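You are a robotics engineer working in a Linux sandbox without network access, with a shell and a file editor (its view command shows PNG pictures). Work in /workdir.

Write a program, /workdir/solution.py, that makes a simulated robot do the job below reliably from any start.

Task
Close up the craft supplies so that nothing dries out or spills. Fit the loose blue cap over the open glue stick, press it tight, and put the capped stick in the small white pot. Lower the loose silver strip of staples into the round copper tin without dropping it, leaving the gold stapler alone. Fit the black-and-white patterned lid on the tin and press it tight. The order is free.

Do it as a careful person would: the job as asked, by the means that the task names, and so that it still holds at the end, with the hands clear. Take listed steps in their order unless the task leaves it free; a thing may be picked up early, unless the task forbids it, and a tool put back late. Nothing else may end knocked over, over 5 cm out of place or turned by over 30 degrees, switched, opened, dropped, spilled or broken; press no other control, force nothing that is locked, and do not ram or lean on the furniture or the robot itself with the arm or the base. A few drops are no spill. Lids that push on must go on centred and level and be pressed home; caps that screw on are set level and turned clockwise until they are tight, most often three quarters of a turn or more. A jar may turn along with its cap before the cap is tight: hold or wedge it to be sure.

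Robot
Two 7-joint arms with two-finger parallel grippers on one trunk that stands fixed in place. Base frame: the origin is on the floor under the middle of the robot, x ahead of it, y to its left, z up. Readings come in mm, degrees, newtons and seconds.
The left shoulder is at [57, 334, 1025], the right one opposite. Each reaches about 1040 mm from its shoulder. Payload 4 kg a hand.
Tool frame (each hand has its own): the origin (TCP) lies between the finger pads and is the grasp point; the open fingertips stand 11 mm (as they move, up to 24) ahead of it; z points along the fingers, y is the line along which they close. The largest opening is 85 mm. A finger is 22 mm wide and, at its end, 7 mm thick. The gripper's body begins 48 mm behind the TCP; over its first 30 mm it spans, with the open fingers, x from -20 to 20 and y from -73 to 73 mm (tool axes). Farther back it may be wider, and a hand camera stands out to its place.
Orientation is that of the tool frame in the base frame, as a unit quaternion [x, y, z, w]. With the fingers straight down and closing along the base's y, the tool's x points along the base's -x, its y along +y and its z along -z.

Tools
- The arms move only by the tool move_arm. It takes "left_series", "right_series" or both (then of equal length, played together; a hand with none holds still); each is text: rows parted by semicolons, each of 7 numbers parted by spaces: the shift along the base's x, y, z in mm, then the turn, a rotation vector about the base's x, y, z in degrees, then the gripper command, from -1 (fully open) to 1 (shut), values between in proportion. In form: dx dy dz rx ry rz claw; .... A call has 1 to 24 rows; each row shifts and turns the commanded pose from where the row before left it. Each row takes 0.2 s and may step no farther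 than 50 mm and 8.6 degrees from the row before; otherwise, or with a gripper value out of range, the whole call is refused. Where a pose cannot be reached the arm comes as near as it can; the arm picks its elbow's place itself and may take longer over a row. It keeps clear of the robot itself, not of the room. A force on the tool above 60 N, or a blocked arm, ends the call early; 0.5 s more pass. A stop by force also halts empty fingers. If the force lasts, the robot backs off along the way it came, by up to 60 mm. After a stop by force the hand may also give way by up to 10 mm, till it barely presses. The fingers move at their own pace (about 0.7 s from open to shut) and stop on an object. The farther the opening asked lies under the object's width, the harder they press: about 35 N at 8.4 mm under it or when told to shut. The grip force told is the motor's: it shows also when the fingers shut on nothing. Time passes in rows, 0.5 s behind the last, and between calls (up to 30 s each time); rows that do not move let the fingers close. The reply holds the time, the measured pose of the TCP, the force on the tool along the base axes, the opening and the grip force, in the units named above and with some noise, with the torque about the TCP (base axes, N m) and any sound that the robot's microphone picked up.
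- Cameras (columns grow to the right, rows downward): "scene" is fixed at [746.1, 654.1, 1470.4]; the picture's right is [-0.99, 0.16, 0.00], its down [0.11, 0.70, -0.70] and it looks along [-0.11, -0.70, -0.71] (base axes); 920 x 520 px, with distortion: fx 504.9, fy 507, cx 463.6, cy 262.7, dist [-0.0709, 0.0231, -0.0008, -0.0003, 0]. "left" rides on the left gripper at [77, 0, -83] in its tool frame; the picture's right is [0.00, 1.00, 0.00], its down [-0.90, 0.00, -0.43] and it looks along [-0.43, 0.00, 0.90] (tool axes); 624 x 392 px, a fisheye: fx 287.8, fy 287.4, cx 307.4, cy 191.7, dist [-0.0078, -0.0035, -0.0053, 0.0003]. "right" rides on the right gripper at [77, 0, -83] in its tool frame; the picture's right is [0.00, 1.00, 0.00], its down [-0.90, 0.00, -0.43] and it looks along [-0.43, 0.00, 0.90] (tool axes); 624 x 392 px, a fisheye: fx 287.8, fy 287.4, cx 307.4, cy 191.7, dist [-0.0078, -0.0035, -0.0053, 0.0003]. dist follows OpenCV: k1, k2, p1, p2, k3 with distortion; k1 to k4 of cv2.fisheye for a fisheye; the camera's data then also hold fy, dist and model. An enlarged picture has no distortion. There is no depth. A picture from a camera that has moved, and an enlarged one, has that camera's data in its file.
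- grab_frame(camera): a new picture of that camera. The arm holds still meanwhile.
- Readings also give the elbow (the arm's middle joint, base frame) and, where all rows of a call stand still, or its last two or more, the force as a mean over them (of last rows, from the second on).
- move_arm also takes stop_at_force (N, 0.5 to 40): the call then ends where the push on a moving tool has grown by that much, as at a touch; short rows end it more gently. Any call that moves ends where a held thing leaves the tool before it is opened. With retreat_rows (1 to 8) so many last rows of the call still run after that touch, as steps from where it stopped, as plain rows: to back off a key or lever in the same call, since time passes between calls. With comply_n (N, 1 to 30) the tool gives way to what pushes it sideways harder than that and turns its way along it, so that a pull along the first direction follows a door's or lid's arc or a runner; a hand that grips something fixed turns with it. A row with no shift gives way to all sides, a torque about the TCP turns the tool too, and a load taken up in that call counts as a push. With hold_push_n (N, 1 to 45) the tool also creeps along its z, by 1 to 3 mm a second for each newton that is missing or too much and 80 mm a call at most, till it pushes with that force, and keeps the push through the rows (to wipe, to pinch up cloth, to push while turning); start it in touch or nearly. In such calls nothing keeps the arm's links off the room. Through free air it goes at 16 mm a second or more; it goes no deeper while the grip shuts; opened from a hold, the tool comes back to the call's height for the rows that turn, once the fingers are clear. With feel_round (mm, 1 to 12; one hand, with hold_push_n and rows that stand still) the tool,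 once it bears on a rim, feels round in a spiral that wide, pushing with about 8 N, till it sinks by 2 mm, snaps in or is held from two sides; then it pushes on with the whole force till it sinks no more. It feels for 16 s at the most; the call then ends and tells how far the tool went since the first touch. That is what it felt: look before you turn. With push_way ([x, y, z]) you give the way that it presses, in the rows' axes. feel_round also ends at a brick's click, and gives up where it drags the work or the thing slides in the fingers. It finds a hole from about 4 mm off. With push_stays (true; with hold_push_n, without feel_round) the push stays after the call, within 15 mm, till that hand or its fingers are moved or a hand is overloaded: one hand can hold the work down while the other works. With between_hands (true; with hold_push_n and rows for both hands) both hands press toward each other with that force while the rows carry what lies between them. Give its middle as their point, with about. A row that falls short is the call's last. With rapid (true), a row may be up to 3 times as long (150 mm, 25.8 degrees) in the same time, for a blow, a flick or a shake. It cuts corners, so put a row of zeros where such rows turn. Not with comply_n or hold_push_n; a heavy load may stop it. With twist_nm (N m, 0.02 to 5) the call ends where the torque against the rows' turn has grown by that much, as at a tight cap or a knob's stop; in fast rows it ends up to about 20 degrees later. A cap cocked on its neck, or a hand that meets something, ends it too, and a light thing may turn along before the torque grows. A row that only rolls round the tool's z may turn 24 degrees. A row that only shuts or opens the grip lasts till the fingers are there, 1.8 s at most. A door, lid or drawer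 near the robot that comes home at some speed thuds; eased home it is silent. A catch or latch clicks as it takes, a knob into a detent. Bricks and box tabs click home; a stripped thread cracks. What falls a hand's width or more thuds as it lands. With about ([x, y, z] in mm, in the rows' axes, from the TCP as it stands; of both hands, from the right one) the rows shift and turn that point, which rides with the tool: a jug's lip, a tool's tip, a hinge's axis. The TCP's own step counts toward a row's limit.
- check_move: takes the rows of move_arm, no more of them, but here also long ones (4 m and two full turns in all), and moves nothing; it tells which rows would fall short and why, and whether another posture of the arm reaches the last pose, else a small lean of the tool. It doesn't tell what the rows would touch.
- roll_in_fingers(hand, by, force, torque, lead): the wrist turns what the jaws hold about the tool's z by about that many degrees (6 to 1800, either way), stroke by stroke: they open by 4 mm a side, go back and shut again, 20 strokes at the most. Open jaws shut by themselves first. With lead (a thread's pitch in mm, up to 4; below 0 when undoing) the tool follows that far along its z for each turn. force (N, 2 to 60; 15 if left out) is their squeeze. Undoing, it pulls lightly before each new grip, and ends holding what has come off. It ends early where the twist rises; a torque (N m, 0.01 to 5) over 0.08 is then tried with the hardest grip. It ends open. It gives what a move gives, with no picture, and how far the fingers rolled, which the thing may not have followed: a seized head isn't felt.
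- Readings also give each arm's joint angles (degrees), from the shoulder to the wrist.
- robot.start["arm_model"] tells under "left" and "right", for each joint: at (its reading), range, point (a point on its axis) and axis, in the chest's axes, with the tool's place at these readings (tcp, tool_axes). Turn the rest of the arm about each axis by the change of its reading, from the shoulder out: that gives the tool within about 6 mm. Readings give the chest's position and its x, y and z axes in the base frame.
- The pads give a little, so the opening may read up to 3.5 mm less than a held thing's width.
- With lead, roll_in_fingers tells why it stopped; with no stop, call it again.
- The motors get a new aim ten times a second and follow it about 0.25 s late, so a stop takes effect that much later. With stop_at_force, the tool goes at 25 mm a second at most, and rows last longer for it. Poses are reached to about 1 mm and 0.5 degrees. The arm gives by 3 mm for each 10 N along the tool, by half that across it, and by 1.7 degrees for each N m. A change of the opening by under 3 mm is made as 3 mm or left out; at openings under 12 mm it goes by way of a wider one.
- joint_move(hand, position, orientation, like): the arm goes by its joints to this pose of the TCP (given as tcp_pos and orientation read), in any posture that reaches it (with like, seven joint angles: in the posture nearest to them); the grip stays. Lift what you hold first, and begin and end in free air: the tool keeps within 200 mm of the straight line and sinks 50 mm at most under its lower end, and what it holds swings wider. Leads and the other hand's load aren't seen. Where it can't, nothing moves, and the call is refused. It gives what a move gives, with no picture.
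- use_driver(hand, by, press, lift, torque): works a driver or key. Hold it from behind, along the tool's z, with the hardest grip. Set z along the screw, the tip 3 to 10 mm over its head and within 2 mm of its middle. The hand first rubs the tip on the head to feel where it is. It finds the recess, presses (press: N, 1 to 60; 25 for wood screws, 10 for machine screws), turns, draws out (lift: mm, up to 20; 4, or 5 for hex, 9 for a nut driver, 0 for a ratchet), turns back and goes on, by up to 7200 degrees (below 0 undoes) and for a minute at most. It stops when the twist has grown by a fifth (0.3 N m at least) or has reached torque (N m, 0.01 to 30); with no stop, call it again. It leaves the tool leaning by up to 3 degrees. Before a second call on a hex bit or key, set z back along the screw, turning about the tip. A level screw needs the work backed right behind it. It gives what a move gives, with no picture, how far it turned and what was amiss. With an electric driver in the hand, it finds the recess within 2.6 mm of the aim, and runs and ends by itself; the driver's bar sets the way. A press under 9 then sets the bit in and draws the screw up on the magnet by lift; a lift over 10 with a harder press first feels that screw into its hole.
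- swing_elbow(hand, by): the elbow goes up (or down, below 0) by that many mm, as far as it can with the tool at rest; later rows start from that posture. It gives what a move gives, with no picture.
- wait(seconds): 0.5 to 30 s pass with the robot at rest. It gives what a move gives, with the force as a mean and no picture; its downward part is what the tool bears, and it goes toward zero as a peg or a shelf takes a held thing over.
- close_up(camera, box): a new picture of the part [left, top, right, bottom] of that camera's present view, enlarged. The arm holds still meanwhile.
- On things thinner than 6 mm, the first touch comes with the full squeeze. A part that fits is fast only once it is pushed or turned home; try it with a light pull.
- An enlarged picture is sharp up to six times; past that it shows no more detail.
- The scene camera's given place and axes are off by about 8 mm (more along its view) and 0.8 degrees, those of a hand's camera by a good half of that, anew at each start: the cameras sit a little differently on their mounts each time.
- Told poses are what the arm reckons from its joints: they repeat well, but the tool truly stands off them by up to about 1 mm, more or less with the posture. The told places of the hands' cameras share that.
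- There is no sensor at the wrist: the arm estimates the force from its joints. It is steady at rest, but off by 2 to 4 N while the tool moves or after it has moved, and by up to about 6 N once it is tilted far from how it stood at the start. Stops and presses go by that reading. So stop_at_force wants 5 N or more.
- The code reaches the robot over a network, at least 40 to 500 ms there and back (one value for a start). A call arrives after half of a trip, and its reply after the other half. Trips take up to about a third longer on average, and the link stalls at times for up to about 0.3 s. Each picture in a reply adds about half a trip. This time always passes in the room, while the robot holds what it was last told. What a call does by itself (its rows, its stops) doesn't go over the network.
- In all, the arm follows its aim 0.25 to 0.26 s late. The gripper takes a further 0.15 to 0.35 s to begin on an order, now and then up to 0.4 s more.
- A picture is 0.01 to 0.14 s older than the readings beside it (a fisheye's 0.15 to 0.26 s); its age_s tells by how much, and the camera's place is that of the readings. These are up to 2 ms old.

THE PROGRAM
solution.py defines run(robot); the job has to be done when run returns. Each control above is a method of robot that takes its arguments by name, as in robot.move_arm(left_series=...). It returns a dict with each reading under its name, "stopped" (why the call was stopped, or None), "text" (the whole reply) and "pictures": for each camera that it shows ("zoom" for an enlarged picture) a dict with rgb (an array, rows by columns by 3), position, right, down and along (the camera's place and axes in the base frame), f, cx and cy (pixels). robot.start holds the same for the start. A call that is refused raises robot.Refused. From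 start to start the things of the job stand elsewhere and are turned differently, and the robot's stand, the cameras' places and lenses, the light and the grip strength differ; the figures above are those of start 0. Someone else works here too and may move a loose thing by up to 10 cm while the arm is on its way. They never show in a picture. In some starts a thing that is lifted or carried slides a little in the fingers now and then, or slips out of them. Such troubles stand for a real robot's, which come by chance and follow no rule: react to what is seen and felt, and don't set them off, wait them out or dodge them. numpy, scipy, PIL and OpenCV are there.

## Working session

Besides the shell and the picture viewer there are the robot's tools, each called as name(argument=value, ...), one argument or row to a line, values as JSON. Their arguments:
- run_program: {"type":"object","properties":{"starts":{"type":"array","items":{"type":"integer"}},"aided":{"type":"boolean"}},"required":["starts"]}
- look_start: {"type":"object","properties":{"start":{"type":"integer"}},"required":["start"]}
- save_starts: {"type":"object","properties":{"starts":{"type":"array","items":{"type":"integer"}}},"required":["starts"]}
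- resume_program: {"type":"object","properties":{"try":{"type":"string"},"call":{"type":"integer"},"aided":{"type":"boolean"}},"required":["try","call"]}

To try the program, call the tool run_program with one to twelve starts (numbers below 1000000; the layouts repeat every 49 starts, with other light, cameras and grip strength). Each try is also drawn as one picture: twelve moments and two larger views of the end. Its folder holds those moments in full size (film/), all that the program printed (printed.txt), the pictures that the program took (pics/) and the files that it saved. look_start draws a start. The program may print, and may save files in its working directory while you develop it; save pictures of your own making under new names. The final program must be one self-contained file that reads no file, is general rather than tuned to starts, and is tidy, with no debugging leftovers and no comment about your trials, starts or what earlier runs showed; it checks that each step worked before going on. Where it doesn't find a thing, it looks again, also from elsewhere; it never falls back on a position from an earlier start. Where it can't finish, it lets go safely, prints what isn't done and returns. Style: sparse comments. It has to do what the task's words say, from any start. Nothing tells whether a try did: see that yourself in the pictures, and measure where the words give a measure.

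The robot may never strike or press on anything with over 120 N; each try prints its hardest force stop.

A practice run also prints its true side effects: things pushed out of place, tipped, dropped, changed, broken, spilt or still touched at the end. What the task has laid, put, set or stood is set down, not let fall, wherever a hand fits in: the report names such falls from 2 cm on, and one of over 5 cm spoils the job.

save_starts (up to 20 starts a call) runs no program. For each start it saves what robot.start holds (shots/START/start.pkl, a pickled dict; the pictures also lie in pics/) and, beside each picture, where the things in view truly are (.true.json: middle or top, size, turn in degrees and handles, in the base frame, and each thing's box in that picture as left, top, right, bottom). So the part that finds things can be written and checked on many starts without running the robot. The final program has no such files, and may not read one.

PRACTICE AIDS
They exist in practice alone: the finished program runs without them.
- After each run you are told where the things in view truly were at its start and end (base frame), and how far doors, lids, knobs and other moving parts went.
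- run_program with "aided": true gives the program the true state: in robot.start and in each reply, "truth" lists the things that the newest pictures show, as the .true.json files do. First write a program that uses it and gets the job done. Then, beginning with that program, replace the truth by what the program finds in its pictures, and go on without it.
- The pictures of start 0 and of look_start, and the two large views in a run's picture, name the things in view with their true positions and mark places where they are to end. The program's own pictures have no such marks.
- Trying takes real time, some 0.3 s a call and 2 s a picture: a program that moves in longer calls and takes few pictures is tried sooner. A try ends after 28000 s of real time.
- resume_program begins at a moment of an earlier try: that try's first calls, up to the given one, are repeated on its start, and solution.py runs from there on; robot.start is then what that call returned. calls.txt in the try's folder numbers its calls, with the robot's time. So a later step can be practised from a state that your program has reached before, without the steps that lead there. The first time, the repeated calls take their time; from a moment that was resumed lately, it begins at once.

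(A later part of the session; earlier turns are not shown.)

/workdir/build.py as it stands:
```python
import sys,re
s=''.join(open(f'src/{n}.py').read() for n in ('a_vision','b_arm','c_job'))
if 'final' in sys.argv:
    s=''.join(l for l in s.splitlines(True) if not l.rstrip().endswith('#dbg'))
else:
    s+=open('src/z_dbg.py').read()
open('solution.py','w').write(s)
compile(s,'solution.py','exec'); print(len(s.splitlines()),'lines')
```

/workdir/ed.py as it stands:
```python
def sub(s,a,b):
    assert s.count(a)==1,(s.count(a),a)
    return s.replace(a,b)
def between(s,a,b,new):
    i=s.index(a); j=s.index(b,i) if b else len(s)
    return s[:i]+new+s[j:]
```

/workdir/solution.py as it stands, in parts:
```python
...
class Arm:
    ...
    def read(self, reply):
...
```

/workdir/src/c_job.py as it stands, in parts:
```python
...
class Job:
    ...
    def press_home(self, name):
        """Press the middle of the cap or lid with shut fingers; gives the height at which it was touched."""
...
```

```bash
cd /workdir && sed -n 300,600p src/c_job.py
```

```text
        return None

    def take(self, name, point, onto):
        """Pick the thing up; gives the arm, or None where no hand can bring it to the point."""
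        plan = self.size_up(name, point, onto)
        if not plan:
            return None
        arm, grip = plan.arm, GRIPS[name]
        self.failed.append((arm.side, plan.stance))
        arm.jaws(plan.opening)
        self.travel(arm, plan.stance.raised(SHAPES[name].height - grip.height + 20))
        before = self.where[name].p
        self.see(arm, name, 5)
        stance = plan.stance._replace(p=plan.stance.p + self.where[name].p - before)
        arm.settle(stance.raised(SHAPES[name].height - grip.height + 8), 1)
        if arm.lower(stance) > 2:
            raise Setback(f'something is in the way beside the {name}')
        arm.settle(stance, 0.9)
        arm.jaws(plan.width - grip.squeeze)
        log('grasp', name, arm.gap, arm.pose.p - stance.p)  #dbg
        if abs(arm.gap - plan.width + 1) > 3:
            raise Setback(f'the fingers missed the {name}')
        self.failed.pop()
        pose = Pose(self.where.pop(name).p, turn(UP, stance.azimuth + 90 * (plan.width == STRIP_LENGTH)))
        arm.load = Load(name, plan.width, arm.pose.inv() * pose, pose.p)
        arm.move(stance.raised(20), step=8)
        return arm

    def check_load(self, arm):
        """Measure how the held thing now sits between the fingers."""
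        name, shape = arm.load.name, SHAPES[arm.load.name]
        view = arm.look((arm.pose * arm.load.local).apply(0.8 * shape.height * UP), shape.radius + 16)
        pose, jaws = arm.pose * arm.load.local, arm.pose.rot.apply(Y)
        ray = unit(pose.apply(shape.height * UP) - view.camera.p)
        slides = [(jaws, 4.5), (unit(np.cross(jaws, ray)), 9), (ray, 8 * (name != 'staples'))]
        found = view.fit(shape, pose, slides, shape.turns)
        if found.score < 0.8 and name != 'staples':
            swung = view.fit(shape, found.pose, [(axis, 3) for axis, _ in slides], [(jaws, 14)])
            log('   swung', found.score, swung.score, row(found.pose, swung.pose))  #dbg
            found = swung if swung.score > found.score + 0.12 else found
        log('held', name, round(found.score, 2), row(pose, found.pose), off(name, found.pose.p), draw(view, shape, found, 'held'))  #dbg
        if found.score > 0.5:
            arm.load = arm.load._replace(local=arm.pose.inv() * found.pose)

    def best_put(self, arm, point, onto):
        for plan in self.ways_to_put(arm, arm.load, point, onto)[:6]:
            if arm.reaches(plan.stance.raised(80), plan.stance):
                return plan.stance
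        raise Setback(f'the {arm.load.name} cannot be put there')

    def find_seat(self, arm):
        """Look past the load at the thing that takes it; if that has moved, look around for it."""
        name = arm.load.name
        onto = SEATS[name][0]
        for swing in (0, 40, -40, None):
            stance = self.best_put(arm, *self.seat(name))
            self.approach(arm, onto, stance.azimuth, stance.tilt, 130)
            try:
                return self.see(arm, onto)
            except Setback:
                if swing is None:
                    raise
            self.approach(arm, onto, arm.outward(self.where[onto].p) + swing, stance.tilt, 300, GAZE + 3)
            self.locate([arm.look_wide()], [onto], 140)

    def line_up(self, arm, twist):
        """Hold the load true above its seat; gives the stance that has it home."""
        name = arm.load.name
        onto, lift = SEATS[name]
        above = SHAPES[onto].height - lift
        self.find_seat(arm)
        stance = upright(arm.load.local, self.seat(name)[0], self.best_put(arm, *self.seat(name)).azimuth + twist)
        self.travel(arm, stance.raised(above + 14))
        self.check_load(arm)
        stance = upright(arm.load.local, self.seat(name)[0], stance.azimuth)
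        arm.settle(stance.raised(above + 3), 0.55 if name == 'cap' else 1)
        log('lined', name, row(stance.raised(above + 3).pose, arm.pose))  #dbg
        return self.hook(arm, stance) if name == 'lid' else stance

    def hook(self, arm, home):
        """Dip the lid's near edge over the rim and nudge the tin with it, which centres the two."""
        ahead = turn(UP, home.azimuth).apply(X)
        rim = self.where['tin'].p + SHAPES['tin'].height * UP

        def held(shift, lift, lean):
            return bringing(arm.load.local.p, rim + shift * ahead + lift * UP, home.azimuth, home.tilt + lean)

        arm.move(held(-3.5, 8, 9), step=5)
        arm.move(held(-3.5, 2.3, 9), held(2, 2.3, 9), held(2, 1.2, 6), held(2, 0.1, 3), held(2, -1, 0), step=2)
        self.where['tin'] = self.where['tin'].shifted(2 * ahead)
        return home._replace(p=home.p + 2 * ahead)

    def let_go(self, arm):
        load, arm.load = arm.load, None
        pose = arm.pose * load.local
        self.where[load.name] = Pose(pose.p, turn(UP, heading(pose.rot.apply(X))))
        arm.jaws(load.width + RELEASE)
        self.open_up(arm)

    def set_down(self, arm, stance, proud=3.5):
        """Lower the load until it bears, and let go if that is at the right height."""
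        left = arm.lower(stance.raised(-12)) - 12
        log('down', arm.load.name, left, arm.stopped is not None, row(stance.pose, arm.pose))  #dbg
        if -4 < left < proud:
            self.let_go(arm)
        else:
            arm.move(stance.raised(max(left, 0) + 15), step=10)
        return not arm.load

    def set_aside(self, arm, point, proud=3.5):
        name, ways = arm.load.name, self.ways_to_put(arm, arm.load, point, None)
        if not ways:
            return False
        if name == 'staples':
            ways.sort(key=lambda w: w.cost + 12 * (w.stance.pose * arm.load.local).rot.apply(X)[1] ** 2)
        self.travel(arm, ways[0].stance.raised(20))
        self.check_load(arm)
        if self.set_down(arm, upright(arm.load.local, point, ways[0].stance.azimuth), proud):
            self.where[name] = self.where[name].shifted((point[2] - self.where[name].p[2]) * UP)
        return not arm.load

    def unload(self, arm):
        """Put the load back where it came from, else on a free place, else wherever it bears."""
        name, origin = arm.load.name, arm.load.origin
        arm.move(arm.stance.raised(25), step=10)
        if origin[2] > DESK + 5 and name in COVERS:
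            onto = SEATS[name][0]
            self.where.pop(onto, None)
            if self.set_aside(arm, origin, 6):
                self.where[onto] = standing(origin)
                return self.merge(name, onto, COVERS[name])
        if not (self.set_aside(arm, origin) or self.set_aside(arm, self.free_spot(arm.pose.p), 90)):
            raise Setback(f'the {name} cannot be put down')

    def fetch(self, name):
        arm = self.take(name, *self.seat(name))
        if not arm:
            point = self.free_spot(np.array([600, 0.2 * self.seat(name)[0][1]]))
            arm = self.take(name, point, None)
            if arm and not self.set_aside(arm, point):
                raise Setback(f'the {name} cannot be put down')
            arm = arm and self.take(name, *self.seat(name))
        if not arm:
            raise Setback(f'the {name} is out of reach')
        return arm

    def deliver(self, name):
        """Bring the thing to rest on its seat; where it catches, line it up anew."""
        arm = self.fetch(name)
        for twist in (0, 10, -10):
            if self.set_down(arm, self.line_up(arm, twist), 6 if name == 'lid' else 4):
                return arm
        raise Setback(f'the {name} did not come to rest where it should')

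    def merge(self, name, onto, both):
        del self.where[name]
        self.where[both] = self.where.pop(onto)
        self.loose = [n for n in self.loose if n not in (name, onto)] + [both]

    def cover(self, name):
        """Set the cap or the lid loosely on its thing."""
        for arm in self.arms:
            arm.snapped = False
        self.deliver(name)
        self.merge(name, SEATS[name][0], COVERS[name])

    def reseat(self, both):
        """Take off a cap or lid that stands proud, and set it on anew."""
        name = next(name for name in COVERS if COVERS[name] == both)
        onto, lift = SEATS[name]
        self.where[onto] = self.where.pop(both)
        self.where[name] = self.where[onto].shifted((lift + self.proud.pop(both)) * UP)
        self.loose = [n for n in self.loose if n != both] + [name, onto]
        self.cover(name)

    def press_home(self, name):
        """Press the middle of the cap or lid with shut fingers; gives the height at which it was touched."""
        top, points, posts = self.where[name].p + SHAPES[name].height * UP, hand_points(0), self.posts([name])
        plans = []
        for arm, tilt, swing in itertools.product(self.arms, range(5, 56, 5), range(-60, 61, 20)):
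            stance = bringing([-11, 0, fingertip(0)], top, arm.outward(top) + swing, tilt)
            moved = np.linalg.norm(arm.aim.p - stance.p) / 150
            plans.append(Plan(self.effort(arm, stance, points, posts, 18) + moved, arm, stance))
        cost, arm, stance, *_ = min(plans, key=lambda p: p.cost)
        if cost == np.inf:
            raise Setback(f'the {name} is out of reach')
        self.use(arm)
        self.failed.append((arm.side, stance))
        self.approach(arm, name, stance.azimuth, stance.tilt)
        self.see(arm, name)
        stance = stance._replace(p=stance.p + (self.where[name].p - top) * (X + Y))
        arm.jaws(0)
        self.travel(arm, stance.raised(20))
        arm.settle(stance.raised(8), 0.8)
        touch = arm.lower(stance.raised(-10), 5) - 10
        log('touch', name, touch, arm.push, stance)  #dbg
        if touch < -4:
            raise Setback(f'the fingers missed the {name}')
        arm.press(stance.p[2] - 5)
        log('pressed', name, arm.snapped, arm.pose.p - stance.p)  #dbg
        self.open_up(arm)
        self.failed.pop()
        return touch

    def tighten(self, name):
        for _ in range(3):
            touch = self.press_home(name)
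            if any(arm.snapped for arm in self.arms):
                return self.tight.append(name)
        self.proud[name] = touch

    def stow(self, name):
        """Set the thing down inside its container, and see that it is there."""
        arm, onto = self.deliver(name), SEATS[name][0]
        self.approach(arm, name, *arm.stance[1:], 190)
        self.see(arm, name, 15)
        self.see(arm, onto)
        if apart(self.where[name].p, self.where[onto].p) > 20:
            raise Setback(f'the {name} is not in the {onto}')
        self.merge(name, onto, 'potted' if onto == 'pot' else onto)

    def prepare(self):
        for arm in self.arms:
            arm.go(arm.stance._replace(p=np.array([480, 300 * np.sign(arm.shoulder[1]), DESK + 330])))
        for arm in self.arms:
            arm.go(arm.stance._replace(azimuth=0))

    def get_bearings(self, needed):
        if len(self.calibrated) < 2:
            self.survey(COVERS, COVERS)
        for arm in self.arms[::-1]:
            if arm not in self.calibrated:
                self.calibrate(arm)
        self.survey(self.loose, needed)

    def regroup(self):
        for arm in self.arms:
            if arm.load:
                self.unload(arm)
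            elif arm.pose.p[2] < DESK + 150:
                arm.jaws(min(85, arm.gap + RELEASE))
                self.open_up(arm, DESK + 150)

    def next_step(self, chore):
        for name in chore:
            if name in self.loose and name in COVERS:
                return self.cover, name
            if name in self.proud:
                return self.reseat, name
            if name in self.loose and name in COVERS.values() and name not in self.tight:
                return self.tighten, name
            if name in self.loose and name in SEATS:
                return self.stow, name
        return None

    def work_at(self, chore):
        """Take the steps of a chore as they fall due; True once none is left."""
        for _ in range(9):
            if not self.next_step(chore):
                break
            try:
                if self.unsure or any(name in self.loose and name not in self.where for name in chore):
                    self.regroup()
                    self.get_bearings(chore)
                    self.unsure = False
                step, name = self.next_step(chore)
                log('=====', step.__name__, name)  #dbg
                step(name)
            except (Setback, self.robot.Refused) as trouble:
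                self.unsure = True
                print(trouble)
                log('!!!!!', trouble)  #dbg
        return not self.next_step(chore)

    def withdraw(self):
        """End with empty hands, clear of everything."""
        for _ in range(3):
            try:
                self.regroup()
                for arm in self.arms:
                    self.park(arm)
                return
            except (Setback, self.robot.Refused) as trouble:
                print(trouble)


def run(robot):
    robot = spy(robot)  #dbg
    job = Job(robot)
    job.prepare()
    for chore in CHORES:
        if not job.work_at(chore):
            step, name = job.next_step(chore)
            print(f'not done: {step.__name__} {name}')
    job.withdraw()
```

```bash
cd /workdir && ls runs | tail -20 && ls runs/030_start54 | head -80 && cat runs/030_start54/log.txt | grep -v '  press' | cut -c1-220
```

```text
029_start36
029_start37
029_start38
029_start39
029_start40
029_start41
029_start42
030_start32
030_start38
030_start43
030_start44
030_start45
030_start46
030_start47
030_start48
030_start49
030_start50
030_start52
030_start54
031_start32
calls.txt
film
film.png
log.txt
looks.pkl
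pics
printed.txt
solution.py
trace.txt
v023_cap.jpg
v026_cap.jpg
v029_cap.jpg
v032_cap.jpg
v035_cap.jpg
v038_cap.jpg
v042_lid.jpg
v045_lid.jpg
v048_lid.jpg
v051_lid.jpg
v054_lid.jpg
v057_lid.jpg
v081_cap.jpg
v086_cap.jpg
v096_stick.jpg
v100_held.jpg
v110_stick.jpg
v114_held.jpg
v123_capped.jpg
v147_capped.jpg
v152_capped.jpg
v163_pot.jpg
v167_held.jpg
v175_capped.jpg
v177_pot.jpg
v188_staples.jpg
v193_staples.jpg
v203_tin.jpg
v207_held.jpg
v215_staples.jpg
v217_tin.jpg
v225_lid.jpg
v230_lid.jpg
v241_tin.jpg
v245_held.jpg
v255_closed.jpg
20 34s spot lid 0.80 [740.  93.]
20 34s spot cap 0.74 [ 783. -238.]
23 40s see cap right 0.99 [ 783.12 -238.46  747.13]
26 44s see cap right 0.98 [ 780.86 -235.78  746.76]
29 47s see cap right 0.98 [ 781.39 -236.79  746.19]
32 52s see cap right 0.98 [ 782.59 -238.82  747.3 ]
35 56s see cap right 0.98 [ 782.61 -242.18  747.76]
38 59s see cap right 1.00 [ 781.73 -241.66  746.72]
38 59s calib right [   0.16    2.54   -1.88   -0.34    0.05    0.2    -0.01  778.55 -239.71] 0.40 0.59
42 68s see lid left 0.82 [742.42  86.74 736.44]
45 72s see lid left 0.88 [744.87  86.97 737.39]
48 75s see lid left 0.89 [744.09  87.6  735.71]
51 79s see lid left 0.80 [746.53  86.37 736.22]
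54 83s see lid left 0.90 [741.72  87.24 737.24]
57 86s see lid left 0.92 [742.43  87.62 736.31]
57 86s calib left [ -1.56  -1.33 -12.64  -0.19  -0.02  -0.36  -0.   743.34  88.73] 0.13 0.66
70 106s spot staples 0.96 [ 816. -124.]
70 106s spot tin 0.91 [719. 204.]
70 106s spot lid 0.86 [743.  92.]
70 106s spot pot 0.83 [844.  10.]
70 106s spot cap 0.76 [ 778. -238.]
70 106s spot stick 0.51 [650.  18.]
70 106s ===== cover cap
70 106s plan cap right 0.04 <[ 776. -238.  786.] az7 t20> 26.50 <[648.  17. 852.] az31 t20>
77 124s plan cap right 0.04 <[ 777. -239.  786.] az7 t20> 26.50 <[650.  13. 852.] az30 t20>
81 128s see cap right 0.99 [ 778.8  -240.    748.86]
81 128s plan cap right 0.04 <[ 776. -240.  786.] az7 t20> 26.50 <[650.  13. 852.] az30 t20>
86 132s see cap right 1.00 [ 778.71 -240.19  748.67]
91 139s grasp cap 26.50 [0.16 0.12 0.84]
96 145s see stick right 0.85 [650.81  12.27 751.52]
100 149s held cap 0.97 [ 0.21  0.24 -1.02  0.    0.    0.  ]
104 154s lined cap [ 0.39  0.85  0.68  0.01 -0.22 -0.04]
105 155s down cap 13.38 True [ 0.49  1.25 13.38 -0.04 -0.1   0.04]
110 160s see stick right 0.85 [651.34  11.52 750.95]
114 164s held cap 0.82 [0.67 0.72 1.34 0.   0.   0.  ]
116 167s lined cap [ 0.19  0.07  0.63  0.04 -0.03 -0.07]
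117 169s down cap 0.63 True [ 0.49  0.67  0.63  0.3  -0.42 -0.08]
120 173s ===== tighten capped
123 176s see capped right 0.95 [650.79  10.77 750.32]
127 183s touch capped 0.77 1.50 <[653.  12. 869.] az30 t20>
132 187s    heard: snap
133 189s pressed capped True [-0.29 -1.06 25.87]
135 192s ===== stow capped
135 192s plan capped left 2.75 <[645.  14. 849.] az-28 t35> 26.50 <[838.  14. 853.] az-22 t35>
140 201s review tin 0.51
143 204s plan capped left 2.90 <[645.  15. 849.] az-28 t35> 26.50 <[840.  13. 853.] az-22 t35>
147 208s see capped left 0.89 [649.3    9.94 749.59]
147 208s plan capped left 2.90 <[643.  13. 849.] az-29 t35> 26.50 <[840.  13. 853.] az-22 t35>
152 213s see capped left 0.98 [649.28   9.9  748.86]
158 222s grasp capped 26.50 [-0.52 -0.61 -0.04]
163 226s see pot left 0.92 [844.9    9.09 748.65]
167 230s held capped 0.92 [-1.34 -2.24 -0.6   0.    0.    0.  ]
168 232s lined capped [-0.5  -0.8  -0.59  0.23 -0.17  0.32]
169 236s down capped -0.69 True [ 0.9  -0.3  -0.69  0.33 -0.19  0.36]
175 245s see capped left 0.97 [843.23  11.75 754.95]
177 246s see pot left 0.90 [844.95   9.37 748.47]
177 246s ===== stow staples
177 246s plan staples left 15.37 <[ 813. -123.  777.] az-43 t35> 12.60 <[713. 204. 781.] az-11 t35>
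184 255s review lid 0.05
184 255s plan staples left 14.57 <[ 813. -123.  777.] az-43 t35> 12.60 <[712. 204. 781.] az-11 t35>
188 259s see staples left 0.98 [ 816.67 -128.21  750.  ]
188 259s plan staples left 13.31 <[ 811. -123.  777.] az-43 t35> 12.60 <[712. 204. 781.] az-11 t35>
193 264s see staples left 1.00 [ 816.64 -128.36  750.  ]
198 271s grasp staples 12.50 [0.07 0.26 0.47]
203 279s see tin left 0.97 [717.63 200.21 750.3 ]
207 283s held staples 1.00 [-1.29 -1.01  0.04  0.    0.   -1.39]
208 284s lined staples [ 0.7  -0.34  0.04  0.26  0.1   0.53]
209 286s down staples 0.04 True [ 0.9  -0.64  0.04  0.24 -0.11  0.54]
215 294s see staples left 1.00 [718.17 200.29 754.04]
217 296s see tin left 0.95 [718.01 200.36 750.27]
217 296s ===== cover lid
217 296s plan lid left 0.20 <[742.  90. 770.] az-19 t10> 68 <[717. 201. 782.] az-11 t10>
221 300s plan lid left 0.23 <[743.  90. 770.] az-19 t10> 68 <[718. 203. 782.] az-11 t10>
225 304s see lid left 0.86 [742.96  88.36 749.25]
225 304s plan lid left 0.20 <[742.  89. 770.] az-19 t10> 68 <[718. 203. 782.] az-11 t10>
230 308s see lid left 0.94 [742.83  88.37 749.67]
236 315s grasp lid 68.50 [ 0.24 -0.32  1.12]
241 321s see tin left 0.99 [718.09 199.89 750.63]
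245 325s held lid 0.90 [-0.36 -1.89  0.23  0.    0.    0.  ]
246 327s lined lid [ 0.67  0.15 -0.09 -0.52  0.12  0.09]
249 333s down lid -0.19 True [ 0.41 -1.56 -0.19 -0.52 -0.01 -0.03]
252 337s ===== tighten closed
255 339s see closed left 0.86 [720.56 198.18 749.43]
260 348s touch closed -0.73 3.70 <[723. 198. 797.] az-11 t20>
266 353s    heard: snap
267 355s pressed closed True [-0.15  0.71 24.27]
273 364s unwind left [-69.    2.4 -52.4 108.4  -4.9  50.9  19. ]
274 368s   -> [-39.8   0.8 -22.1 108.7  -7.2  51.6  21.1]
```

```bash
cd /workdir && cat summ.py && grep -h 'touch\|pressed' runs/02[89]_*/log.txt runs/030_*/log.txt | awk '{ if ($3=="touch") {n=$4; t=$5} else print n, t, $5 }' | sort -k1,1 -k2,2n | awk '{printf "%s %s %s | ", $1,$2,$3} END {print ""}'
```

```text
import sys,glob,re,numpy as np
for d in sorted(sum([glob.glob(f'runs/{a}*') for a in sys.argv[1:]],[])):
    try: L=open(d+'/log.txt').read().split('\n')
    except OSError: continue
    o=[]; see={}
    for l in L:
        w=l.split()
        if len(w)<3: continue
        k=w[2]
        if k=='down': o.append(f'{w[3][:3] if w[3]!="capped" else "cpd"}{float(w[4]):+.1f}')
        elif k=='pressed': o.append('SNAP' if w[4]=='True' else 'NOSNAP')
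        elif k=='see':
            if float(w[5])<0.8: o.append(f'(see {w[3]} {w[5]} @{w[0]})')
        elif k=='held':
            v=np.array(re.search(r'\[(.*?)\]',l).group(1).split(),float); t=re.search(r'tilt(\S+)',l)
            t=t.group(1) if t and t.group(1)!='None' else 0
            if np.abs(v).max()>1.8 or float(w[4])<0.8 or float(t)>1: o.append(f'(held {w[3]} {w[4]} {v[:3].round(1)} tilt{t} @{w[0]})')
        elif k in('!!!!!','STOP','SHORT'): o.append('['+w[0]+' '+' '.join(w[2:])[:70]+']')
        elif k=='unwind': o.append('unwind')
        elif k=='heard:' and 'snap' not in l: o.append('['+w[0]+' '+' '.join(w[2:])[:40]+']')
    print(d[5:].replace('start',''),' '.join(o))
capped 0.57 True | capped 0.57 True | capped 0.57 True | capped 0.67 True | capped 0.67 True | capped 0.67 True | capped 0.77 True | capped 0.77 True | capped 0.82 True | capped 0.84 True | capped 0.97 True | capped 1.07 True | capped 1.07 True | capped 1.17 True | capped 1.17 True | capped 1.17 True | capped 1.17 True | capped 1.17 True | capped 1.17 True | capped 1.27 True | capped 1.27 True | capped 1.32 True | capped 1.37 True | capped 1.37 True | capped 1.37 True | capped 1.37 True | capped 1.47 True | capped 1.47 True | capped 1.47 True | capped 1.49 True | capped 1.67 True | capped 1.67 True | capped 1.67 True | capped 2.07 True | capped 2.29 True | capped 2.29 True | closed -2.23 True | closed -1.83 True | closed -1.33 True | closed -1.23 True | closed -0.73 True | closed -0.73 True | closed -0.73 True | closed -0.43 True | closed -0.33 True | closed -0.33 True | closed -0.33 True | closed -0.29 True | closed -0.23 True | closed -0.23 True | closed -0.21 True | closed -0.13 True | closed -0.13 True | closed -0.13 True | closed -0.11 True | closed -0.03 True | closed 0.27 True | closed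 0.67 True | closed 0.82 True | closed 1.09 True | closed 1.37 False | closed 1.47 False | closed 1.47 True | closed 1.57 False | closed 1.77 True | closed 1.87 True | closed 2.19 True | closed 2.27 True | closed 2.37 True | closed 2.37 True | closed 2.37 True | closed 2.69 True | closed 2.97 True | 
```

```bash
cd /workdir && cp -r src tmp/src_030 && python3 - <<'E'
from ed import *
s=open('src/c_job.py').read()
s=sub(s,"""        for _ in range(3):
            touch = self.press_home(name)""","""        for _ in range(2):
            touch = self.press_home(name)""")
open('src/c_job.py','w').write(s)
E
python3 build.py; python3 -m pyflakes solution.py 2>&1 | head; awk 'length>120' src/[abc]*.py | grep -v '#dbg' | wc -l
```

```text
1246 lines
python3.13: No module named pyflakes
0
```

run_program(
  starts=[51,53,55,56,57,58,59,60,61,62,63,64],
)

```text
start 51: the program ran to its end; ended at 343 s after 258 calls; force stops 0; side effects: none; picture: runs/032_start51/film.png
truly, at the start (base frame, mm): glue stick middle [644.0, -17.0, 790.0], turned 153.0 degrees; white cup top [832.0, -22.0, 754.0], turned -76.0 degrees; staple strip middle [773.0, 229.0, 753.0], turned 164.0 degrees; copper tin top [701.0, 508.0, 751.0], turned 116.0 degrees; round copper tin middle [701.0, 508.0, 758.0], turned 116.0 degrees; patterned tin lid middle [660.0, 268.0, 754.0], turned -90.0 degrees
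truly, at the end (base frame, mm): glue stick middle [833.0, -24.0, 794.0], turned 146.0 degrees; white cup top [832.0, -22.0, 754.0], turned -76.0 degrees; staple strip middle [702.0, 507.0, 757.0], turned -164.0 degrees; copper tin top [702.0, 507.0, 751.0], turned 116.0 degrees; round copper tin middle [702.0, 507.0, 758.0], turned 116.0 degrees; patterned tin lid middle [702.0, 507.0, 765.0], turned -71.0 degrees
truly, parts that move: bead page marker turns from -100 (shut) to 100 (open) degrees: 0.4 at the start, 0.4 to 0.4 on the way, 0.4 at the end; bead page marker turns from -100 (shut) to 100 (open) degrees: 0.4 at the start, 0.4 to 0.4 on the way, 0.4 at the end; bead page marker turns from -100 (shut) to 100 (open) degrees: 0.4 at the start, 0.4 to 0.4 on the way, 0.4 at the end; journal front cover turns from 0 (shut) to 180 (open) degrees: 180 at the start, 180 to 180 on the way, 180 at the end; squared page turns from 0 (shut) to 180 (open) degrees: 180 at the start, 180 to 180 on the way, 180 at the end

start 53: the program ran to its end; ended at 506 s after 327 calls; force stops 0; side effects: none; picture: runs/032_start53/film.png
truly, at the start (base frame, mm): glue stick middle [722.0, -97.0, 790.0], turned 109.0 degrees; white cup top [817.0, 105.0, 754.0], turned -51.0 degrees; staple strip middle [764.0, -39.0, 753.0], turned -114.0 degrees; copper tin top [704.0, 445.0, 751.0], turned -22.0 degrees; round copper tin middle [704.0, 445.0, 758.0], turned -22.0 degrees
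truly, at the end (base frame, mm): glue stick middle [816.0, 105.0, 794.0], turned 125.0 degrees; white cup top [817.0, 105.0, 754.0], turned -51.0 degrees; staple strip middle [704.0, 443.0, 757.0], turned -172.0 degrees; copper tin top [705.0, 444.0, 751.0], turned -24.0 degrees; round copper tin middle [705.0, 444.0, 758.0], turned -24.0 degrees; patterned tin lid middle [705.0, 444.0, 765.0], turned -73.0 degrees
truly, parts that move: bead page marker turns from -100 (shut) to 100 (open) degrees: 0.4 at the start, 0.4 to 0.4 on the way, 0.4 at the end; bead page marker turns from -100 (shut) to 100 (open) degrees: 0.4 at the start, 0.4 to 0.4 on the way, 0.4 at the end; squared page turns from 0 (shut) to 180 (open) degrees: 180 at the start, 180 to 180 on the way, 180 at the end; journal front cover turns from 0 (shut) to 180 (open) degrees: 180 at the start, 180 to 180 on the way, 180 at the end
the staples is not where it was

start 55: the program ran to its end; ended at 328 s after 257 calls; force stops 0; side effects: none; picture: runs/032_start55/film.png
truly, at the start (base frame, mm): glue stick middle [737.0, 159.0, 790.0], turned -169.0 degrees; white cup top [714.0, -6.0, 754.0], turned 40.0 degrees; staple strip middle [855.0, 311.0, 753.0], turned -33.0 degrees; copper tin top [763.0, 301.0, 751.0], turned 29.0 degrees; round copper tin middle [763.0, 301.0, 758.0], turned 29.0 degrees; patterned tin lid middle [660.0, 319.0, 754.0], turned -90.0 degrees
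truly, at the end (base frame, mm): glue stick middle [714.0, -6.0, 794.0], turned 176.0 degrees; white cup top [714.0, -6.0, 754.0], turned 40.0 degrees; staple strip middle [762.0, 300.0, 757.0], turned -2.0 degrees; copper tin top [763.0, 300.0, 751.0], turned 29.0 degrees; round copper tin middle [763.0, 300.0, 758.0], turned 29.0 degrees; patterned tin lid middle [763.0, 300.0, 765.0], turned -91.0 degrees
truly, parts that move: bead page marker turns from -100 (shut) to 100 (open) degrees: 0.4 at the start, 0.4 to 0.4 on the way, 0.4 at the end; bead page marker turns from -100 (shut) to 100 (open) degrees: 0.4 at the start, 0.4 to 0.4 on the way, 0.4 at the end; bead page marker turns from -100 (shut) to 100 (open) degrees: 0.4 at the start, 0.4 to 0.4 on the way, 0.4 at the end; squared page turns from 0 (shut) to 180 (open) degrees: 180 at the start, 180 to 180 on the way, 180 at the end; journal front cover turns from 0 (shut) to 180 (open) degrees: 180 at the start, 180 to 180 on the way, 180 at the end

start 56: the program ran to its end; ended at 370 s after 259 calls; force stops 0; side effects: none; picture: runs/032_start56/film.png
truly, at the start (base frame, mm): glue stick middle [581.0, -212.0, 790.0], turned 100.0 degrees; white cup top [774.0, -324.0, 754.0], turned -164.0 degrees; staple strip middle [610.0, -354.0, 753.0], turned -142.0 degrees; copper tin top [591.0, 189.0, 751.0], turned -116.0 degrees; round copper tin middle [591.0, 189.0, 758.0], turned -116.0 degrees; glue cap middle [730.0, -240.0, 764.0], turned -90.0 degrees; patterned tin lid middle [610.0, -31.0, 754.0], turned -90.0 degrees; small white pot middle [774.0, -324.0, 785.0], turned -164.0 degrees
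truly, at the end (base frame, mm): glue stick middle [773.0, -323.0, 794.0], turned 87.0 degrees; white cup top [774.0, -324.0, 754.0], turned -164.0 degrees; staple strip middle [594.0, 188.0, 757.0], turned -136.0 degrees; copper tin top [594.0, 188.0, 751.0], turned -116.0 degrees; round copper tin middle [594.0, 188.0, 758.0], turned -116.0 degrees; patterned tin lid middle [594.0, 188.0, 765.0], turned -72.0 degrees; glue cap middle [773.0, -323.0, 833.0], turned -83.0 degrees; small white pot middle [774.0, -324.0, 785.0], turned -164.0 degrees
truly, parts that move: bead page marker turns from -100 (shut) to 100 (open) degrees: 0.4 at the start, 0.4 to 0.4 on the way, 0.4 at the end; bead page marker turns from -100 (shut) to 100 (open) degrees: 0.4 at the start, 0.4 to 0.4 on the way, 0.4 at the end

start 57: the program ran to its end; ended at 394 s after 291 calls; force stops 0; side effects: none; picture: runs/032_start57/film.png
truly, at the start (base frame, mm): glue stick middle [780.0, 66.0, 790.0], turned 129.0 degrees; white cup top [905.0, 11.0, 754.0], turned -179.0 degrees; staple strip middle [706.0, -192.0, 753.0], turned -39.0 degrees; copper tin top [748.0, 397.0, 751.0], turned -134.0 degrees; round copper tin middle [748.0, 397.0, 758.0], turned -134.0 degrees; patterned tin lid middle [710.0, 151.0, 754.0], turned -90.0 degrees
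truly, at the end (base frame, mm): glue stick middle [904.0, 12.0, 794.0], turned 127.0 degrees; white cup top [905.0, 11.0, 754.0], turned -179.0 degrees; staple strip middle [748.0, 399.0, 757.0], turned 5.0 degrees; copper tin top [750.0, 399.0, 751.0], turned -135.0 degrees; round copper tin middle [750.0, 399.0, 758.0], turned -135.0 degrees; patterned tin lid middle [750.0, 399.0, 765.0], turned -70.0 degrees
truly, parts that move: bead page marker turns from -100 (shut) to 100 (open) degrees: 0.4 at the start, 0.4 to 0.4 on the way, 0.4 at the end; bead page marker turns from -100 (shut) to 100 (open) degrees: 0.4 at the start, 0.4 to 0.4 on the way, 0.4 at the end; squared page turns from 0 (shut) to 180 (open) degrees: 180 at the start, 180 to 180 on the way, 180 at the end; checked page turns from 0 (shut) to 180 (open) degrees: -0 at the start, -0 to -0 on the way, -0 at the end
the staples is not where it was

start 58: the program ran to its end; ended at 343 s after 259 calls; force stops 0; side effects: none; picture: runs/032_start58/film.png
truly, at the start (base frame, mm): glue stick middle [640.0, -208.0, 790.0], turned -31.0 degrees; white cup top [805.0, -95.0, 754.0], turned 45.0 degrees; staple strip middle [712.0, 171.0, 753.0], turned -65.0 degrees; copper tin top [840.0, 174.0, 751.0], turned 148.0 degrees; round copper tin middle [840.0, 174.0, 758.0], turned 148.0 degrees; glue cap middle [780.0, -240.0, 764.0], turned -90.0 degrees; small white pot middle [805.0, -95.0, 785.0], turned 45.0 degrees
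truly, at the end (base frame, mm): glue stick middle [804.0, -95.0, 794.0], turned -24.0 degrees; white cup top [805.0, -95.0, 754.0], turned 45.0 degrees; staple strip middle [842.0, 173.0, 757.0], turned -12.0 degrees; copper tin top [841.0, 174.0, 751.0], turned 148.0 degrees; round copper tin middle [841.0, 174.0, 758.0], turned 148.0 degrees
truly, parts that move: bead page marker turns from -100 (shut) to 100 (open) degrees: 0.4 at the start, 0.4 to 0.4 on the way, 0.4 at the end; bead page marker turns from -100 (shut) to 100 (open) degrees: 0.4 at the start, 0.4 to 0.4 on the way, 0.4 at the end; squared page turns from 0 (shut) to 180 (open) degrees: 180 at the start, 180 to 180 on the way, 180 at the end; journal front cover turns from 0 (shut) to 180 (open) degrees: 180 at the start, 180 to 180 on the way, 180 at the end; bead page marker turns from -100 (shut) to 100 (open) degrees: 0.4 at the start, 0.4 to 0.4 on the way, 0.4 at the end

start 59: the program ran to its end; ended at 460 s after 264 calls; force stops 0; side effects: none; picture: runs/032_start59/film.png
truly, at the start (base frame, mm): glue stick middle [691.0, -378.0, 790.0], turned 102.0 degrees; white cup top [724.0, -57.0, 754.0], turned 134.0 degrees; staple strip middle [605.0, -128.0, 753.0], turned -150.0 degrees; copper tin top [588.0, 215.0, 751.0], turned 59.0 degrees; round copper tin middle [588.0, 215.0, 758.0], turned 59.0 degrees; patterned tin lid middle [610.0, 40.0, 754.0], turned -90.0 degrees
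truly, at the end (base frame, mm): glue stick middle [724.0, -58.0, 794.0], turned 129.0 degrees; white cup top [724.0, -57.0, 754.0], turned 134.0 degrees; staple strip middle [590.0, 214.0, 757.0], turned -134.0 degrees; copper tin top [590.0, 215.0, 751.0], turned 59.0 degrees; round copper tin middle [590.0, 215.0, 758.0], turned 59.0 degrees; patterned tin lid middle [590.0, 215.0, 765.0], turned -74.0 degrees
truly, parts that move: bead page marker turns from -100 (shut) to 100 (open) degrees: 0.4 at the start, 0.4 to 0.4 on the way, 0.4 at the end; bead page marker turns from -100 (shut) to 100 (open) degrees: 0.4 at the start, 0.4 to 0.4 on the way, 0.4 at the end; bead page marker turns from -100 (shut) to 100 (open) degrees: 0.4 at the start, 0.4 to 0.4 on the way, 0.4 at the end

start 60: the program ran to its end; ended at 363 s after 258 calls; force stops 0; side effects: none; picture: runs/032_start60/film.png
truly, at the start (base frame, mm): glue stick middle [693.0, -99.0, 790.0], turned 83.0 degrees; white cup top [646.0, 157.0, 754.0], turned -115.0 degrees; staple strip middle [752.0, 386.0, 753.0], turned -133.0 degrees; copper tin top [783.0, 263.0, 751.0], turned 68.0 degrees; round copper tin middle [783.0, 263.0, 758.0], turned 68.0 degrees; patterned tin lid middle [660.0, 275.0, 754.0], turned -90.0 degrees; small white pot middle [646.0, 157.0, 785.0], turned -115.0 degrees
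truly, at the end (base frame, mm): glue stick middle [645.0, 157.0, 794.0], turned 104.0 degrees; white cup top [646.0, 157.0, 754.0], turned -115.0 degrees; staple strip middle [784.0, 263.0, 757.0], turned 175.0 degrees; copper tin top [784.0, 263.0, 751.0], turned 69.0 degrees; round copper tin middle [784.0, 263.0, 758.0], turned 69.0 degrees; glue cap middle [645.0, 157.0, 833.0], turned -63.0 degrees; small white pot middle [646.0, 157.0, 785.0], turned -115.0 degrees
truly, parts that move: bead page marker turns from -100 (shut) to 100 (open) degrees: 0.4 at the start, 0.4 to 0.4 on the way, 0.4 at the end; bead page marker turns from -100 (shut) to 100 (open) degrees: 0.4 at the start, 0.4 to 0.4 on the way, 0.4 at the end; bead page marker turns from -100 (shut) to 100 (open) degrees: 0.4 at the start, 0.4 to 0.4 on the way, 0.4 at the end; journal front cover turns from 0 (shut) to 180 (open) degrees: 180 at the start, 180 to 180 on the way, 180 at the end; squared page turns from 0 (shut) to 180 (open) degrees: 180 at the start, 180 to 180 on the way, 180 at the end

start 61: the program ran to its end; ended at 403 s after 293 calls; force stops 0; side effects: none; picture: runs/032_start61/film.png
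truly, at the start (base frame, mm): glue stick middle [598.0, 82.0, 790.0], turned -4.0 degrees; white cup top [650.0, -52.0, 754.0], turned 95.0 degrees; staple strip middle [634.0, 200.0, 753.0], turned 4.0 degrees; copper tin top [621.0, 471.0, 751.0], turned -120.0 degrees; round copper tin middle [621.0, 471.0, 758.0], turned -120.0 degrees; small white pot middle [650.0, -52.0, 785.0], turned 95.0 degrees
truly, at the end (base frame, mm): glue stick middle [648.0, -52.0, 794.0], turned -16.0 degrees; white cup top [650.0, -52.0, 754.0], turned 95.0 degrees; staple strip middle [621.0, 471.0, 757.0], turned 14.0 degrees; copper tin top [622.0, 472.0, 751.0], turned -120.0 degrees; round copper tin middle [622.0, 472.0, 758.0], turned -120.0 degrees; patterned tin lid middle [622.0, 472.0, 765.0], turned -71.0 degrees
truly, parts that move: bead page marker turns from -100 (shut) to 100 (open) degrees: 0.4 at the start, 0.4 to 0.4 on the way, 0.4 at the end; bead page marker turns from -100 (shut) to 100 (open) degrees: 0.4 at the start, 0.4 to 0.4 on the way, 0.4 at the end
the staples is not where it was

start 62: the program ran to its end; ended at 343 s after 262 calls; force stops 0; side effects: none; picture: runs/032_start62/film.png
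truly, at the start (base frame, mm): glue stick middle [770.0, 94.0, 790.0], turned 137.0 degrees; white cup top [644.0, -48.0, 754.0], turned -81.0 degrees; staple strip middle [674.0, 222.0, 753.0], turned 162.0 degrees; copper tin top [634.0, 343.0, 751.0], turned 153.0 degrees; round copper tin middle [634.0, 343.0, 758.0], turned 153.0 degrees; small white pot middle [644.0, -48.0, 785.0], turned -81.0 degrees
truly, at the end (base frame, mm): glue stick middle [644.0, -48.0, 794.0], turned 123.0 degrees; white cup top [644.0, -48.0, 754.0], turned -81.0 degrees; staple strip middle [634.0, 343.0, 757.0], turned -179.0 degrees; copper tin top [634.0, 342.0, 751.0], turned 152.0 degrees; round copper tin middle [634.0, 342.0, 758.0], turned 152.0 degrees; patterned tin lid middle [634.0, 342.0, 765.0], turned -73.0 degrees
truly, parts that move: checked page turns from 0 (shut) to 180 (open) degrees: -0 at the start, -0 to -0 on the way, -0 at the end; tea-stained page turns from 0 (shut) to 180 (open) degrees: -0 at the start, -0 to -0 on the way, -0 at the end; blue page turns from 0 (shut) to 180 (open) degrees: -0 at the start, -0 to -0 on the way, -0 at the end; bead page marker turns from -100 (shut) to 100 (open) degrees: 0.4 at the start, 0.4 to 0.4 on the way, 0.4 at the end; bead page marker turns from -100 (shut) to 100 (open) degrees: 0.4 at the start, 0.4 to 0.4 on the way, 0.4 at the end; squared page turns from 0 (shut) to 180 (open) degrees: 180 at the start, 180 to 180 on the way, 180 at the end; journal front cover turns from 0 (shut) to 180 (open) degrees: 180 at the start, 180 to 180 on the way, 180 at the end

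start 63: the program ran to its end; ended at 390 s after 256 calls; force stops 0; side effects: none; picture: runs/032_start63/film.png
truly, at the start (base frame, mm): glue stick middle [817.0, -414.0, 790.0], turned -105.0 degrees; white cup top [835.0, -44.0, 754.0], turned 63.0 degrees; staple strip middle [754.0, -276.0, 753.0], turned -174.0 degrees; copper tin top [779.0, 220.0, 751.0], turned -93.0 degrees; round copper tin middle [779.0, 220.0, 758.0], turned -93.0 degrees; patterned tin lid middle [660.0, 11.0, 754.0], turned -90.0 degrees
truly, at the end (base frame, mm): glue stick middle [835.0, -41.0, 794.0], turned -78.0 degrees; white cup top [835.0, -44.0, 754.0], turned 63.0 degrees; staple strip middle [782.0, 219.0, 757.0], turned -143.0 degrees; copper tin top [781.0, 218.0, 751.0], turned -93.0 degrees; round copper tin middle [781.0, 218.0, 758.0], turned -93.0 degrees
truly, parts that move: bead page marker turns from -100 (shut) to 100 (open) degrees: 0.4 at the start, 0.4 to 0.4 on the way, 0.4 at the end; bead page marker turns from -100 (shut) to 100 (open) degrees: 0.4 at the start, 0.4 to 0.4 on the way, 0.4 at the end; journal front cover turns from 0 (shut) to 180 (open) degrees: 180 at the start, 180 to 180 on the way, 180 at the end; bead page marker turns from -100 (shut) to 100 (open) degrees: 0.4 at the start, 0.4 to 0.4 on the way, 0.4 at the end

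start 64: the program ran to its end; ended at 468 s after 316 calls; force stops 0; side effects: none; picture: runs/032_start64/film.png
truly, at the start (base frame, mm): glue stick middle [730.0, -182.0, 790.0], turned 175.0 degrees; white cup top [800.0, -82.0, 754.0], turned -176.0 degrees; staple strip middle [633.0, -294.0, 753.0], turned -19.0 degrees; copper tin top [822.0, 197.0, 751.0], turned 108.0 degrees; round copper tin middle [822.0, 197.0, 758.0], turned 108.0 degrees
truly, at the end (base frame, mm): glue stick middle [800.0, -83.0, 794.0], turned -179.0 degrees; white cup top [800.0, -82.0, 754.0], turned -176.0 degrees; staple strip middle [823.0, 195.0, 757.0], turned -12.0 degrees; copper tin top [822.0, 196.0, 751.0], turned 105.0 degrees; round copper tin middle [822.0, 196.0, 758.0], turned 105.0 degrees
truly, parts that move: bead page marker turns from -100 (shut) to 100 (open) degrees: 0.4 at the start, 0.4 to 0.4 on the way, 0.4 at the end; bead page marker turns from -100 (shut) to 100 (open) degrees: 0.4 at the start, 0.4 to 0.4 on the way, 0.4 at the end; bead page marker turns from -100 (shut) to 100 (open) degrees: 0.4 at the start, 0.4 to 0.4 on the way, 0.4 at the end; journal front cover turns from 0 (shut) to 180 (open) degrees: 180 at the start, 180 to 180 on the way, 180 at the end; squared page turns from 0 (shut) to 180 (open) degrees: 180 at the start, 180 to 180 on the way, 180 at the end
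the staples is not where it was
```

```bash
cd /workdir && python3 summ.py 032 && for s in 53 57 61 64; do echo == $s; grep -v '  press' runs/032_start$s/log.txt | grep -i 'stap\|!!!' | cut -c1-170; done
```

```text
032_51 unwind cap-0.6 SNAP cpd-0.5 sta-0.2 lid+2.0 SNAP
032_53 unwind cap-0.7 SNAP cpd+0.1 (see staples 0.00 @181) [181 !!!!! the staples is not where it was] (held staples 0.97 [-2.   0.3  0.2] tilt0 @220) sta-0.5 sta-0.1 (see lid 0.79 @277) lid+1.3 SNAP unwind
032_55 unwind unwind cap-1.0 SNAP cpd+0.1 sta-0.6 lid+4.0 (see closed 0.71 @238) SNAP
032_56 unwind cap-0.6 SNAP cpd-0.8 sta-0.5 lid+0.3 SNAP
032_57 unwind cap-0.6 SNAP cpd+0.1 (see pot 0.78 @164) (see staples 0.00 @175) [175 !!!!! the staples is not where it was] sta-0.2 lid+1.3 SNAP unwind
032_58 cap-0.4 SNAP cpd+0.1 sta-0.0 lid-0.5 SNAP
032_59 unwind unwind cap+0.3 SNAP cpd+0.1 sta-0.3 lid+0.3 SNAP
032_60 unwind cap+0.5 SNAP cpd+0.5 sta+0.3 (held lid 0.89 [ 1.7  2.  -0.2] tilt0 @230) lid-0.6 SNAP
032_61 unwind unwind cap+0.0 SNAP cpd-0.4 (see staples 0.00 @176) [176 !!!!! the staples is not where it was] sta+0.0 lid+0.1 SNAP unwind
032_62 unwind unwind cap-1.2 SNAP cpd+0.4 sta-0.8 lid+0.1 SNAP unwind
032_63 unwind cap-0.3 SNAP (held capped 0.87 [ 0.  -2.2 -0.5] tilt0 @144) cpd-0.7 sta+0.1 unwind lid-0.1 SNAP
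032_64 unwind cap+0.1 SNAP cpd-0.0 (see staples 0.09 @174) [174 !!!!! the staples is not where it was] sta-0.3 lid+3.8 (see closed 0.68 @272) [291 STOP stopped in row 4 (left hand): the arm was blocked; the commanded ] NOSNAP (see closed 0.70 @297) SNAP
== 53
70 121s spot staples 0.87 [766. -38.]
165 266s ===== stow staples
165 266s plan staples left 19.73 <[761. -33. 777.] az-84 t35> 12.60 <[696. 442. 781.] az10 t35>
172 277s plan staples left 20.57 <[761. -32. 777.] az-84 t35> 12.60 <[696. 444. 781.] az10 t35>
176 282s see staples left 0.96 [762.6  -39.27 750.  ]
176 282s plan staples left 20.60 <[762. -32. 777.] az-83 t35> 12.60 <[696. 444. 781.] az10 t35>
181 290s see staples left 0.00 [761.36 -34.99 750.  ]
181 290s !!!!! the staples is not where it was
197 317s spot staples 0.98 [820. -24.]
197 317s ===== stow staples
197 317s plan staples right 4.94 <[816. -30. 777.] az57 t35> 12.60 <[662.  83. 777.] az34 t35>
201 330s plan staples right 5.18 <[819. -29. 777.] az57 t35> 12.60 <[662.  83. 777.] az34 t35>
205 335s see staples right 1.00 [822.58 -22.77 750.  ]
205 335s plan staples right 5.21 <[819. -29. 777.] az57 t35> 12.60 <[662.  83. 777.] az34 t35>
210 341s see staples right 1.00 [823.03 -22.54 750.  ]
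216 350s grasp staples 12.80 [ 0.38 -0.19  0.57]
220 355s held staples 0.97 [-1.98  0.28  0.16  0.    0.   -4.21]
221 358s down staples -0.54 True [ 0.18  0.74 -0.54 -0.11  0.09  0.08]
224 363s plan staples left 6.81 <[664.  88. 778.] az0 t25> 12.60 <[699. 443. 782.] az10 t25>
232 376s plan staples left 6.88 <[659.  86. 778.] az3 t25> 12.60 <[699. 445. 782.] az10 t25>
236 381s see staples left 1.00 [663.4   87.66 750.  ]
236 381s plan staples left 6.89 <[660.  87. 778.] az4 t25> 12.60 <[699. 445. 782.] az10 t25>
241 386s see staples left 1.00 [663.64  87.63 750.  ]
247 396s grasp staples 12.50 [-0.41  0.51 -0.09]
256 408s held staples 0.99 [-0.09  1.23 -0.03  0.   -0.    0.05]
257 410s lined staples [-0.2  -0.73 -0.43 -0.02  0.4  -0.04]
258 412s down staples -0.13 True [-0.1  -0.13 -0.13 -0.02  0.4  -0.04]
264 420s see staples left 1.00 [702.06 445.45 753.84]
== 57
70 108s spot staples 0.78 [ 706. -191.]
74 122s review staples 0.40
164 229s ===== stow staples
164 229s plan staples left 6.78 <[ 702. -188.  778.] az-38 t30> 12.60 <[743. 397. 782.] az6 t30>
171 239s plan staples left 6.78 <[ 702. -189.  778.] az-39 t30> 12.60 <[743. 399. 782.] az6 t30>
175 242s see staples left 0.00 [ 698.03 -198.79  750.  ]
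175 242s !!!!! the staples is not where it was
191 265s spot staples 0.96 [ 761. -180.]
191 265s ===== stow staples
191 265s plan staples left 8.87 <[ 755. -176.  777.] az-37 t35> 12.60 <[741. 399. 781.] az6 t35>
199 286s plan staples left 8.90 <[ 755. -176.  777.] az-37 t35> 12.60 <[741. 399. 781.] az6 t35>
203 290s see staples left 1.00 [ 761.22 -179.86  750.  ]
203 290s plan staples left 8.88 <[ 755. -176.  777.] az-37 t35> 12.60 <[741. 399. 781.] az6 t35>
208 295s see staples left 1.00 [ 761.04 -180.04  750.  ]
213 302s grasp staples 12.50 [-0.58 -0.32  0.97]
223 314s held staples 1.00 [ 0.48  1.16 -0.05  0.   -0.   -0.9 ]
225 317s lined staples [-0.73  0.12 -0.24 -0.26 -0.1   0.51]
226 319s down staples -0.24 True [-0.13 -0.18 -0.24 -0.14 -0.34  0.55]
232 326s see staples left 0.99 [748.59 398.17 753.8 ]
== 61
70 110s spot staples 0.89 [635. 199.]
164 233s ===== stow staples
164 233s plan staples left 11.33 <[631. 196. 778.] az4 t25> 12.60 <[619. 471. 782.] az14 t25>
172 244s plan staples left 11.81 <[632. 199. 778.] az3 t25> 12.60 <[619. 471. 782.] az14 t25>
176 248s see staples left 0.00 [645.35 197.67 750.  ]
176 248s !!!!! the staples is not where it was
192 270s spot staples 0.93 [625. 126.]
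192 270s ===== stow staples
192 270s plan staples left 6.71 <[622. 126. 778.] az-3 t25> 12.60 <[619. 471. 782.] az14 t25>
200 291s plan staples left 6.69 <[622. 126. 778.] az-4 t25> 12.60 <[619. 471. 782.] az14 t25>
204 295s see staples left 1.00 [625.46 126.19 750.  ]
204 295s plan staples left 6.70 <[622. 126. 778.] az-4 t25> 12.60 <[619. 471. 782.] az14 t25>
209 301s see staples left 1.00 [625.76 125.98 750.  ]
214 308s grasp staples 12.50 [-0.03 -0.52  0.11]
223 318s held staples 0.93 [ 0.06 -0.39  0.   -0.   -0.    0.21]
224 319s lined staples [ 0.09  0.18 -0.29  0.19  0.32  0.16]
225 321s down staples 0.01 True [ 0.69  0.18  0.01  0.26 -0.04  0.05]
231 328s see staples left 1.00 [621.44 470.65 754.01]
== 64
70 118s spot staples 0.82 [ 632. -295.]
157 241s ===== stow staples
157 241s plan staples left 9.88 <[ 626. -292.  777.] az-34 t35> 12.60 <[814. 197. 781.] az-10 t35>
165 254s plan staples left 9.87 <[ 628. -291.  777.] az-35 t35> 12.60 <[815. 198. 781.] az-10 t35>
169 259s see staples left 1.00 [ 632.74 -295.59  750.  ]
169 259s plan staples left 9.87 <[ 627. -291.  777.] az-35 t35> 12.60 <[815. 198. 781.] az-10 t35>
174 265s see staples left 0.09 [ 627.64 -300.25  750.  ]
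174 265s !!!!! the staples is not where it was
190 293s spot staples 0.86 [ 656. -231.]
190 293s ===== stow staples
190 293s plan staples left 7.63 <[ 651. -230.  778.] az-17 t30> 12.60 <[816. 197. 782.] az-10 t30>
198 316s plan staples left 7.70 <[ 653. -229.  778.] az-17 t30> 12.60 <[817. 198. 782.] az-10 t30>
202 321s see staples left 1.00 [ 657.29 -231.08  750.  ]
202 321s plan staples left 7.74 <[ 652. -230.  778.] az-17 t30> 12.60 <[817. 198. 782.] az-10 t30>
207 326s see staples left 1.00 [ 656.99 -230.93  750.  ]
212 334s grasp staples 12.20 [0.18 0.56 0.74]
221 346s held staples 1.00 [-0.12 -0.7   0.   -0.    0.    0.3 ]
223 349s lined staples [-0.19 -0.32  0.5  -0.12  0.01  0.28]
224 351s down staples -0.30 True [-0.09  0.28 -0.3  -0.12  0.01  0.28]
230 359s see staples left 1.00 [822.01 195.55 753.7 ]
```

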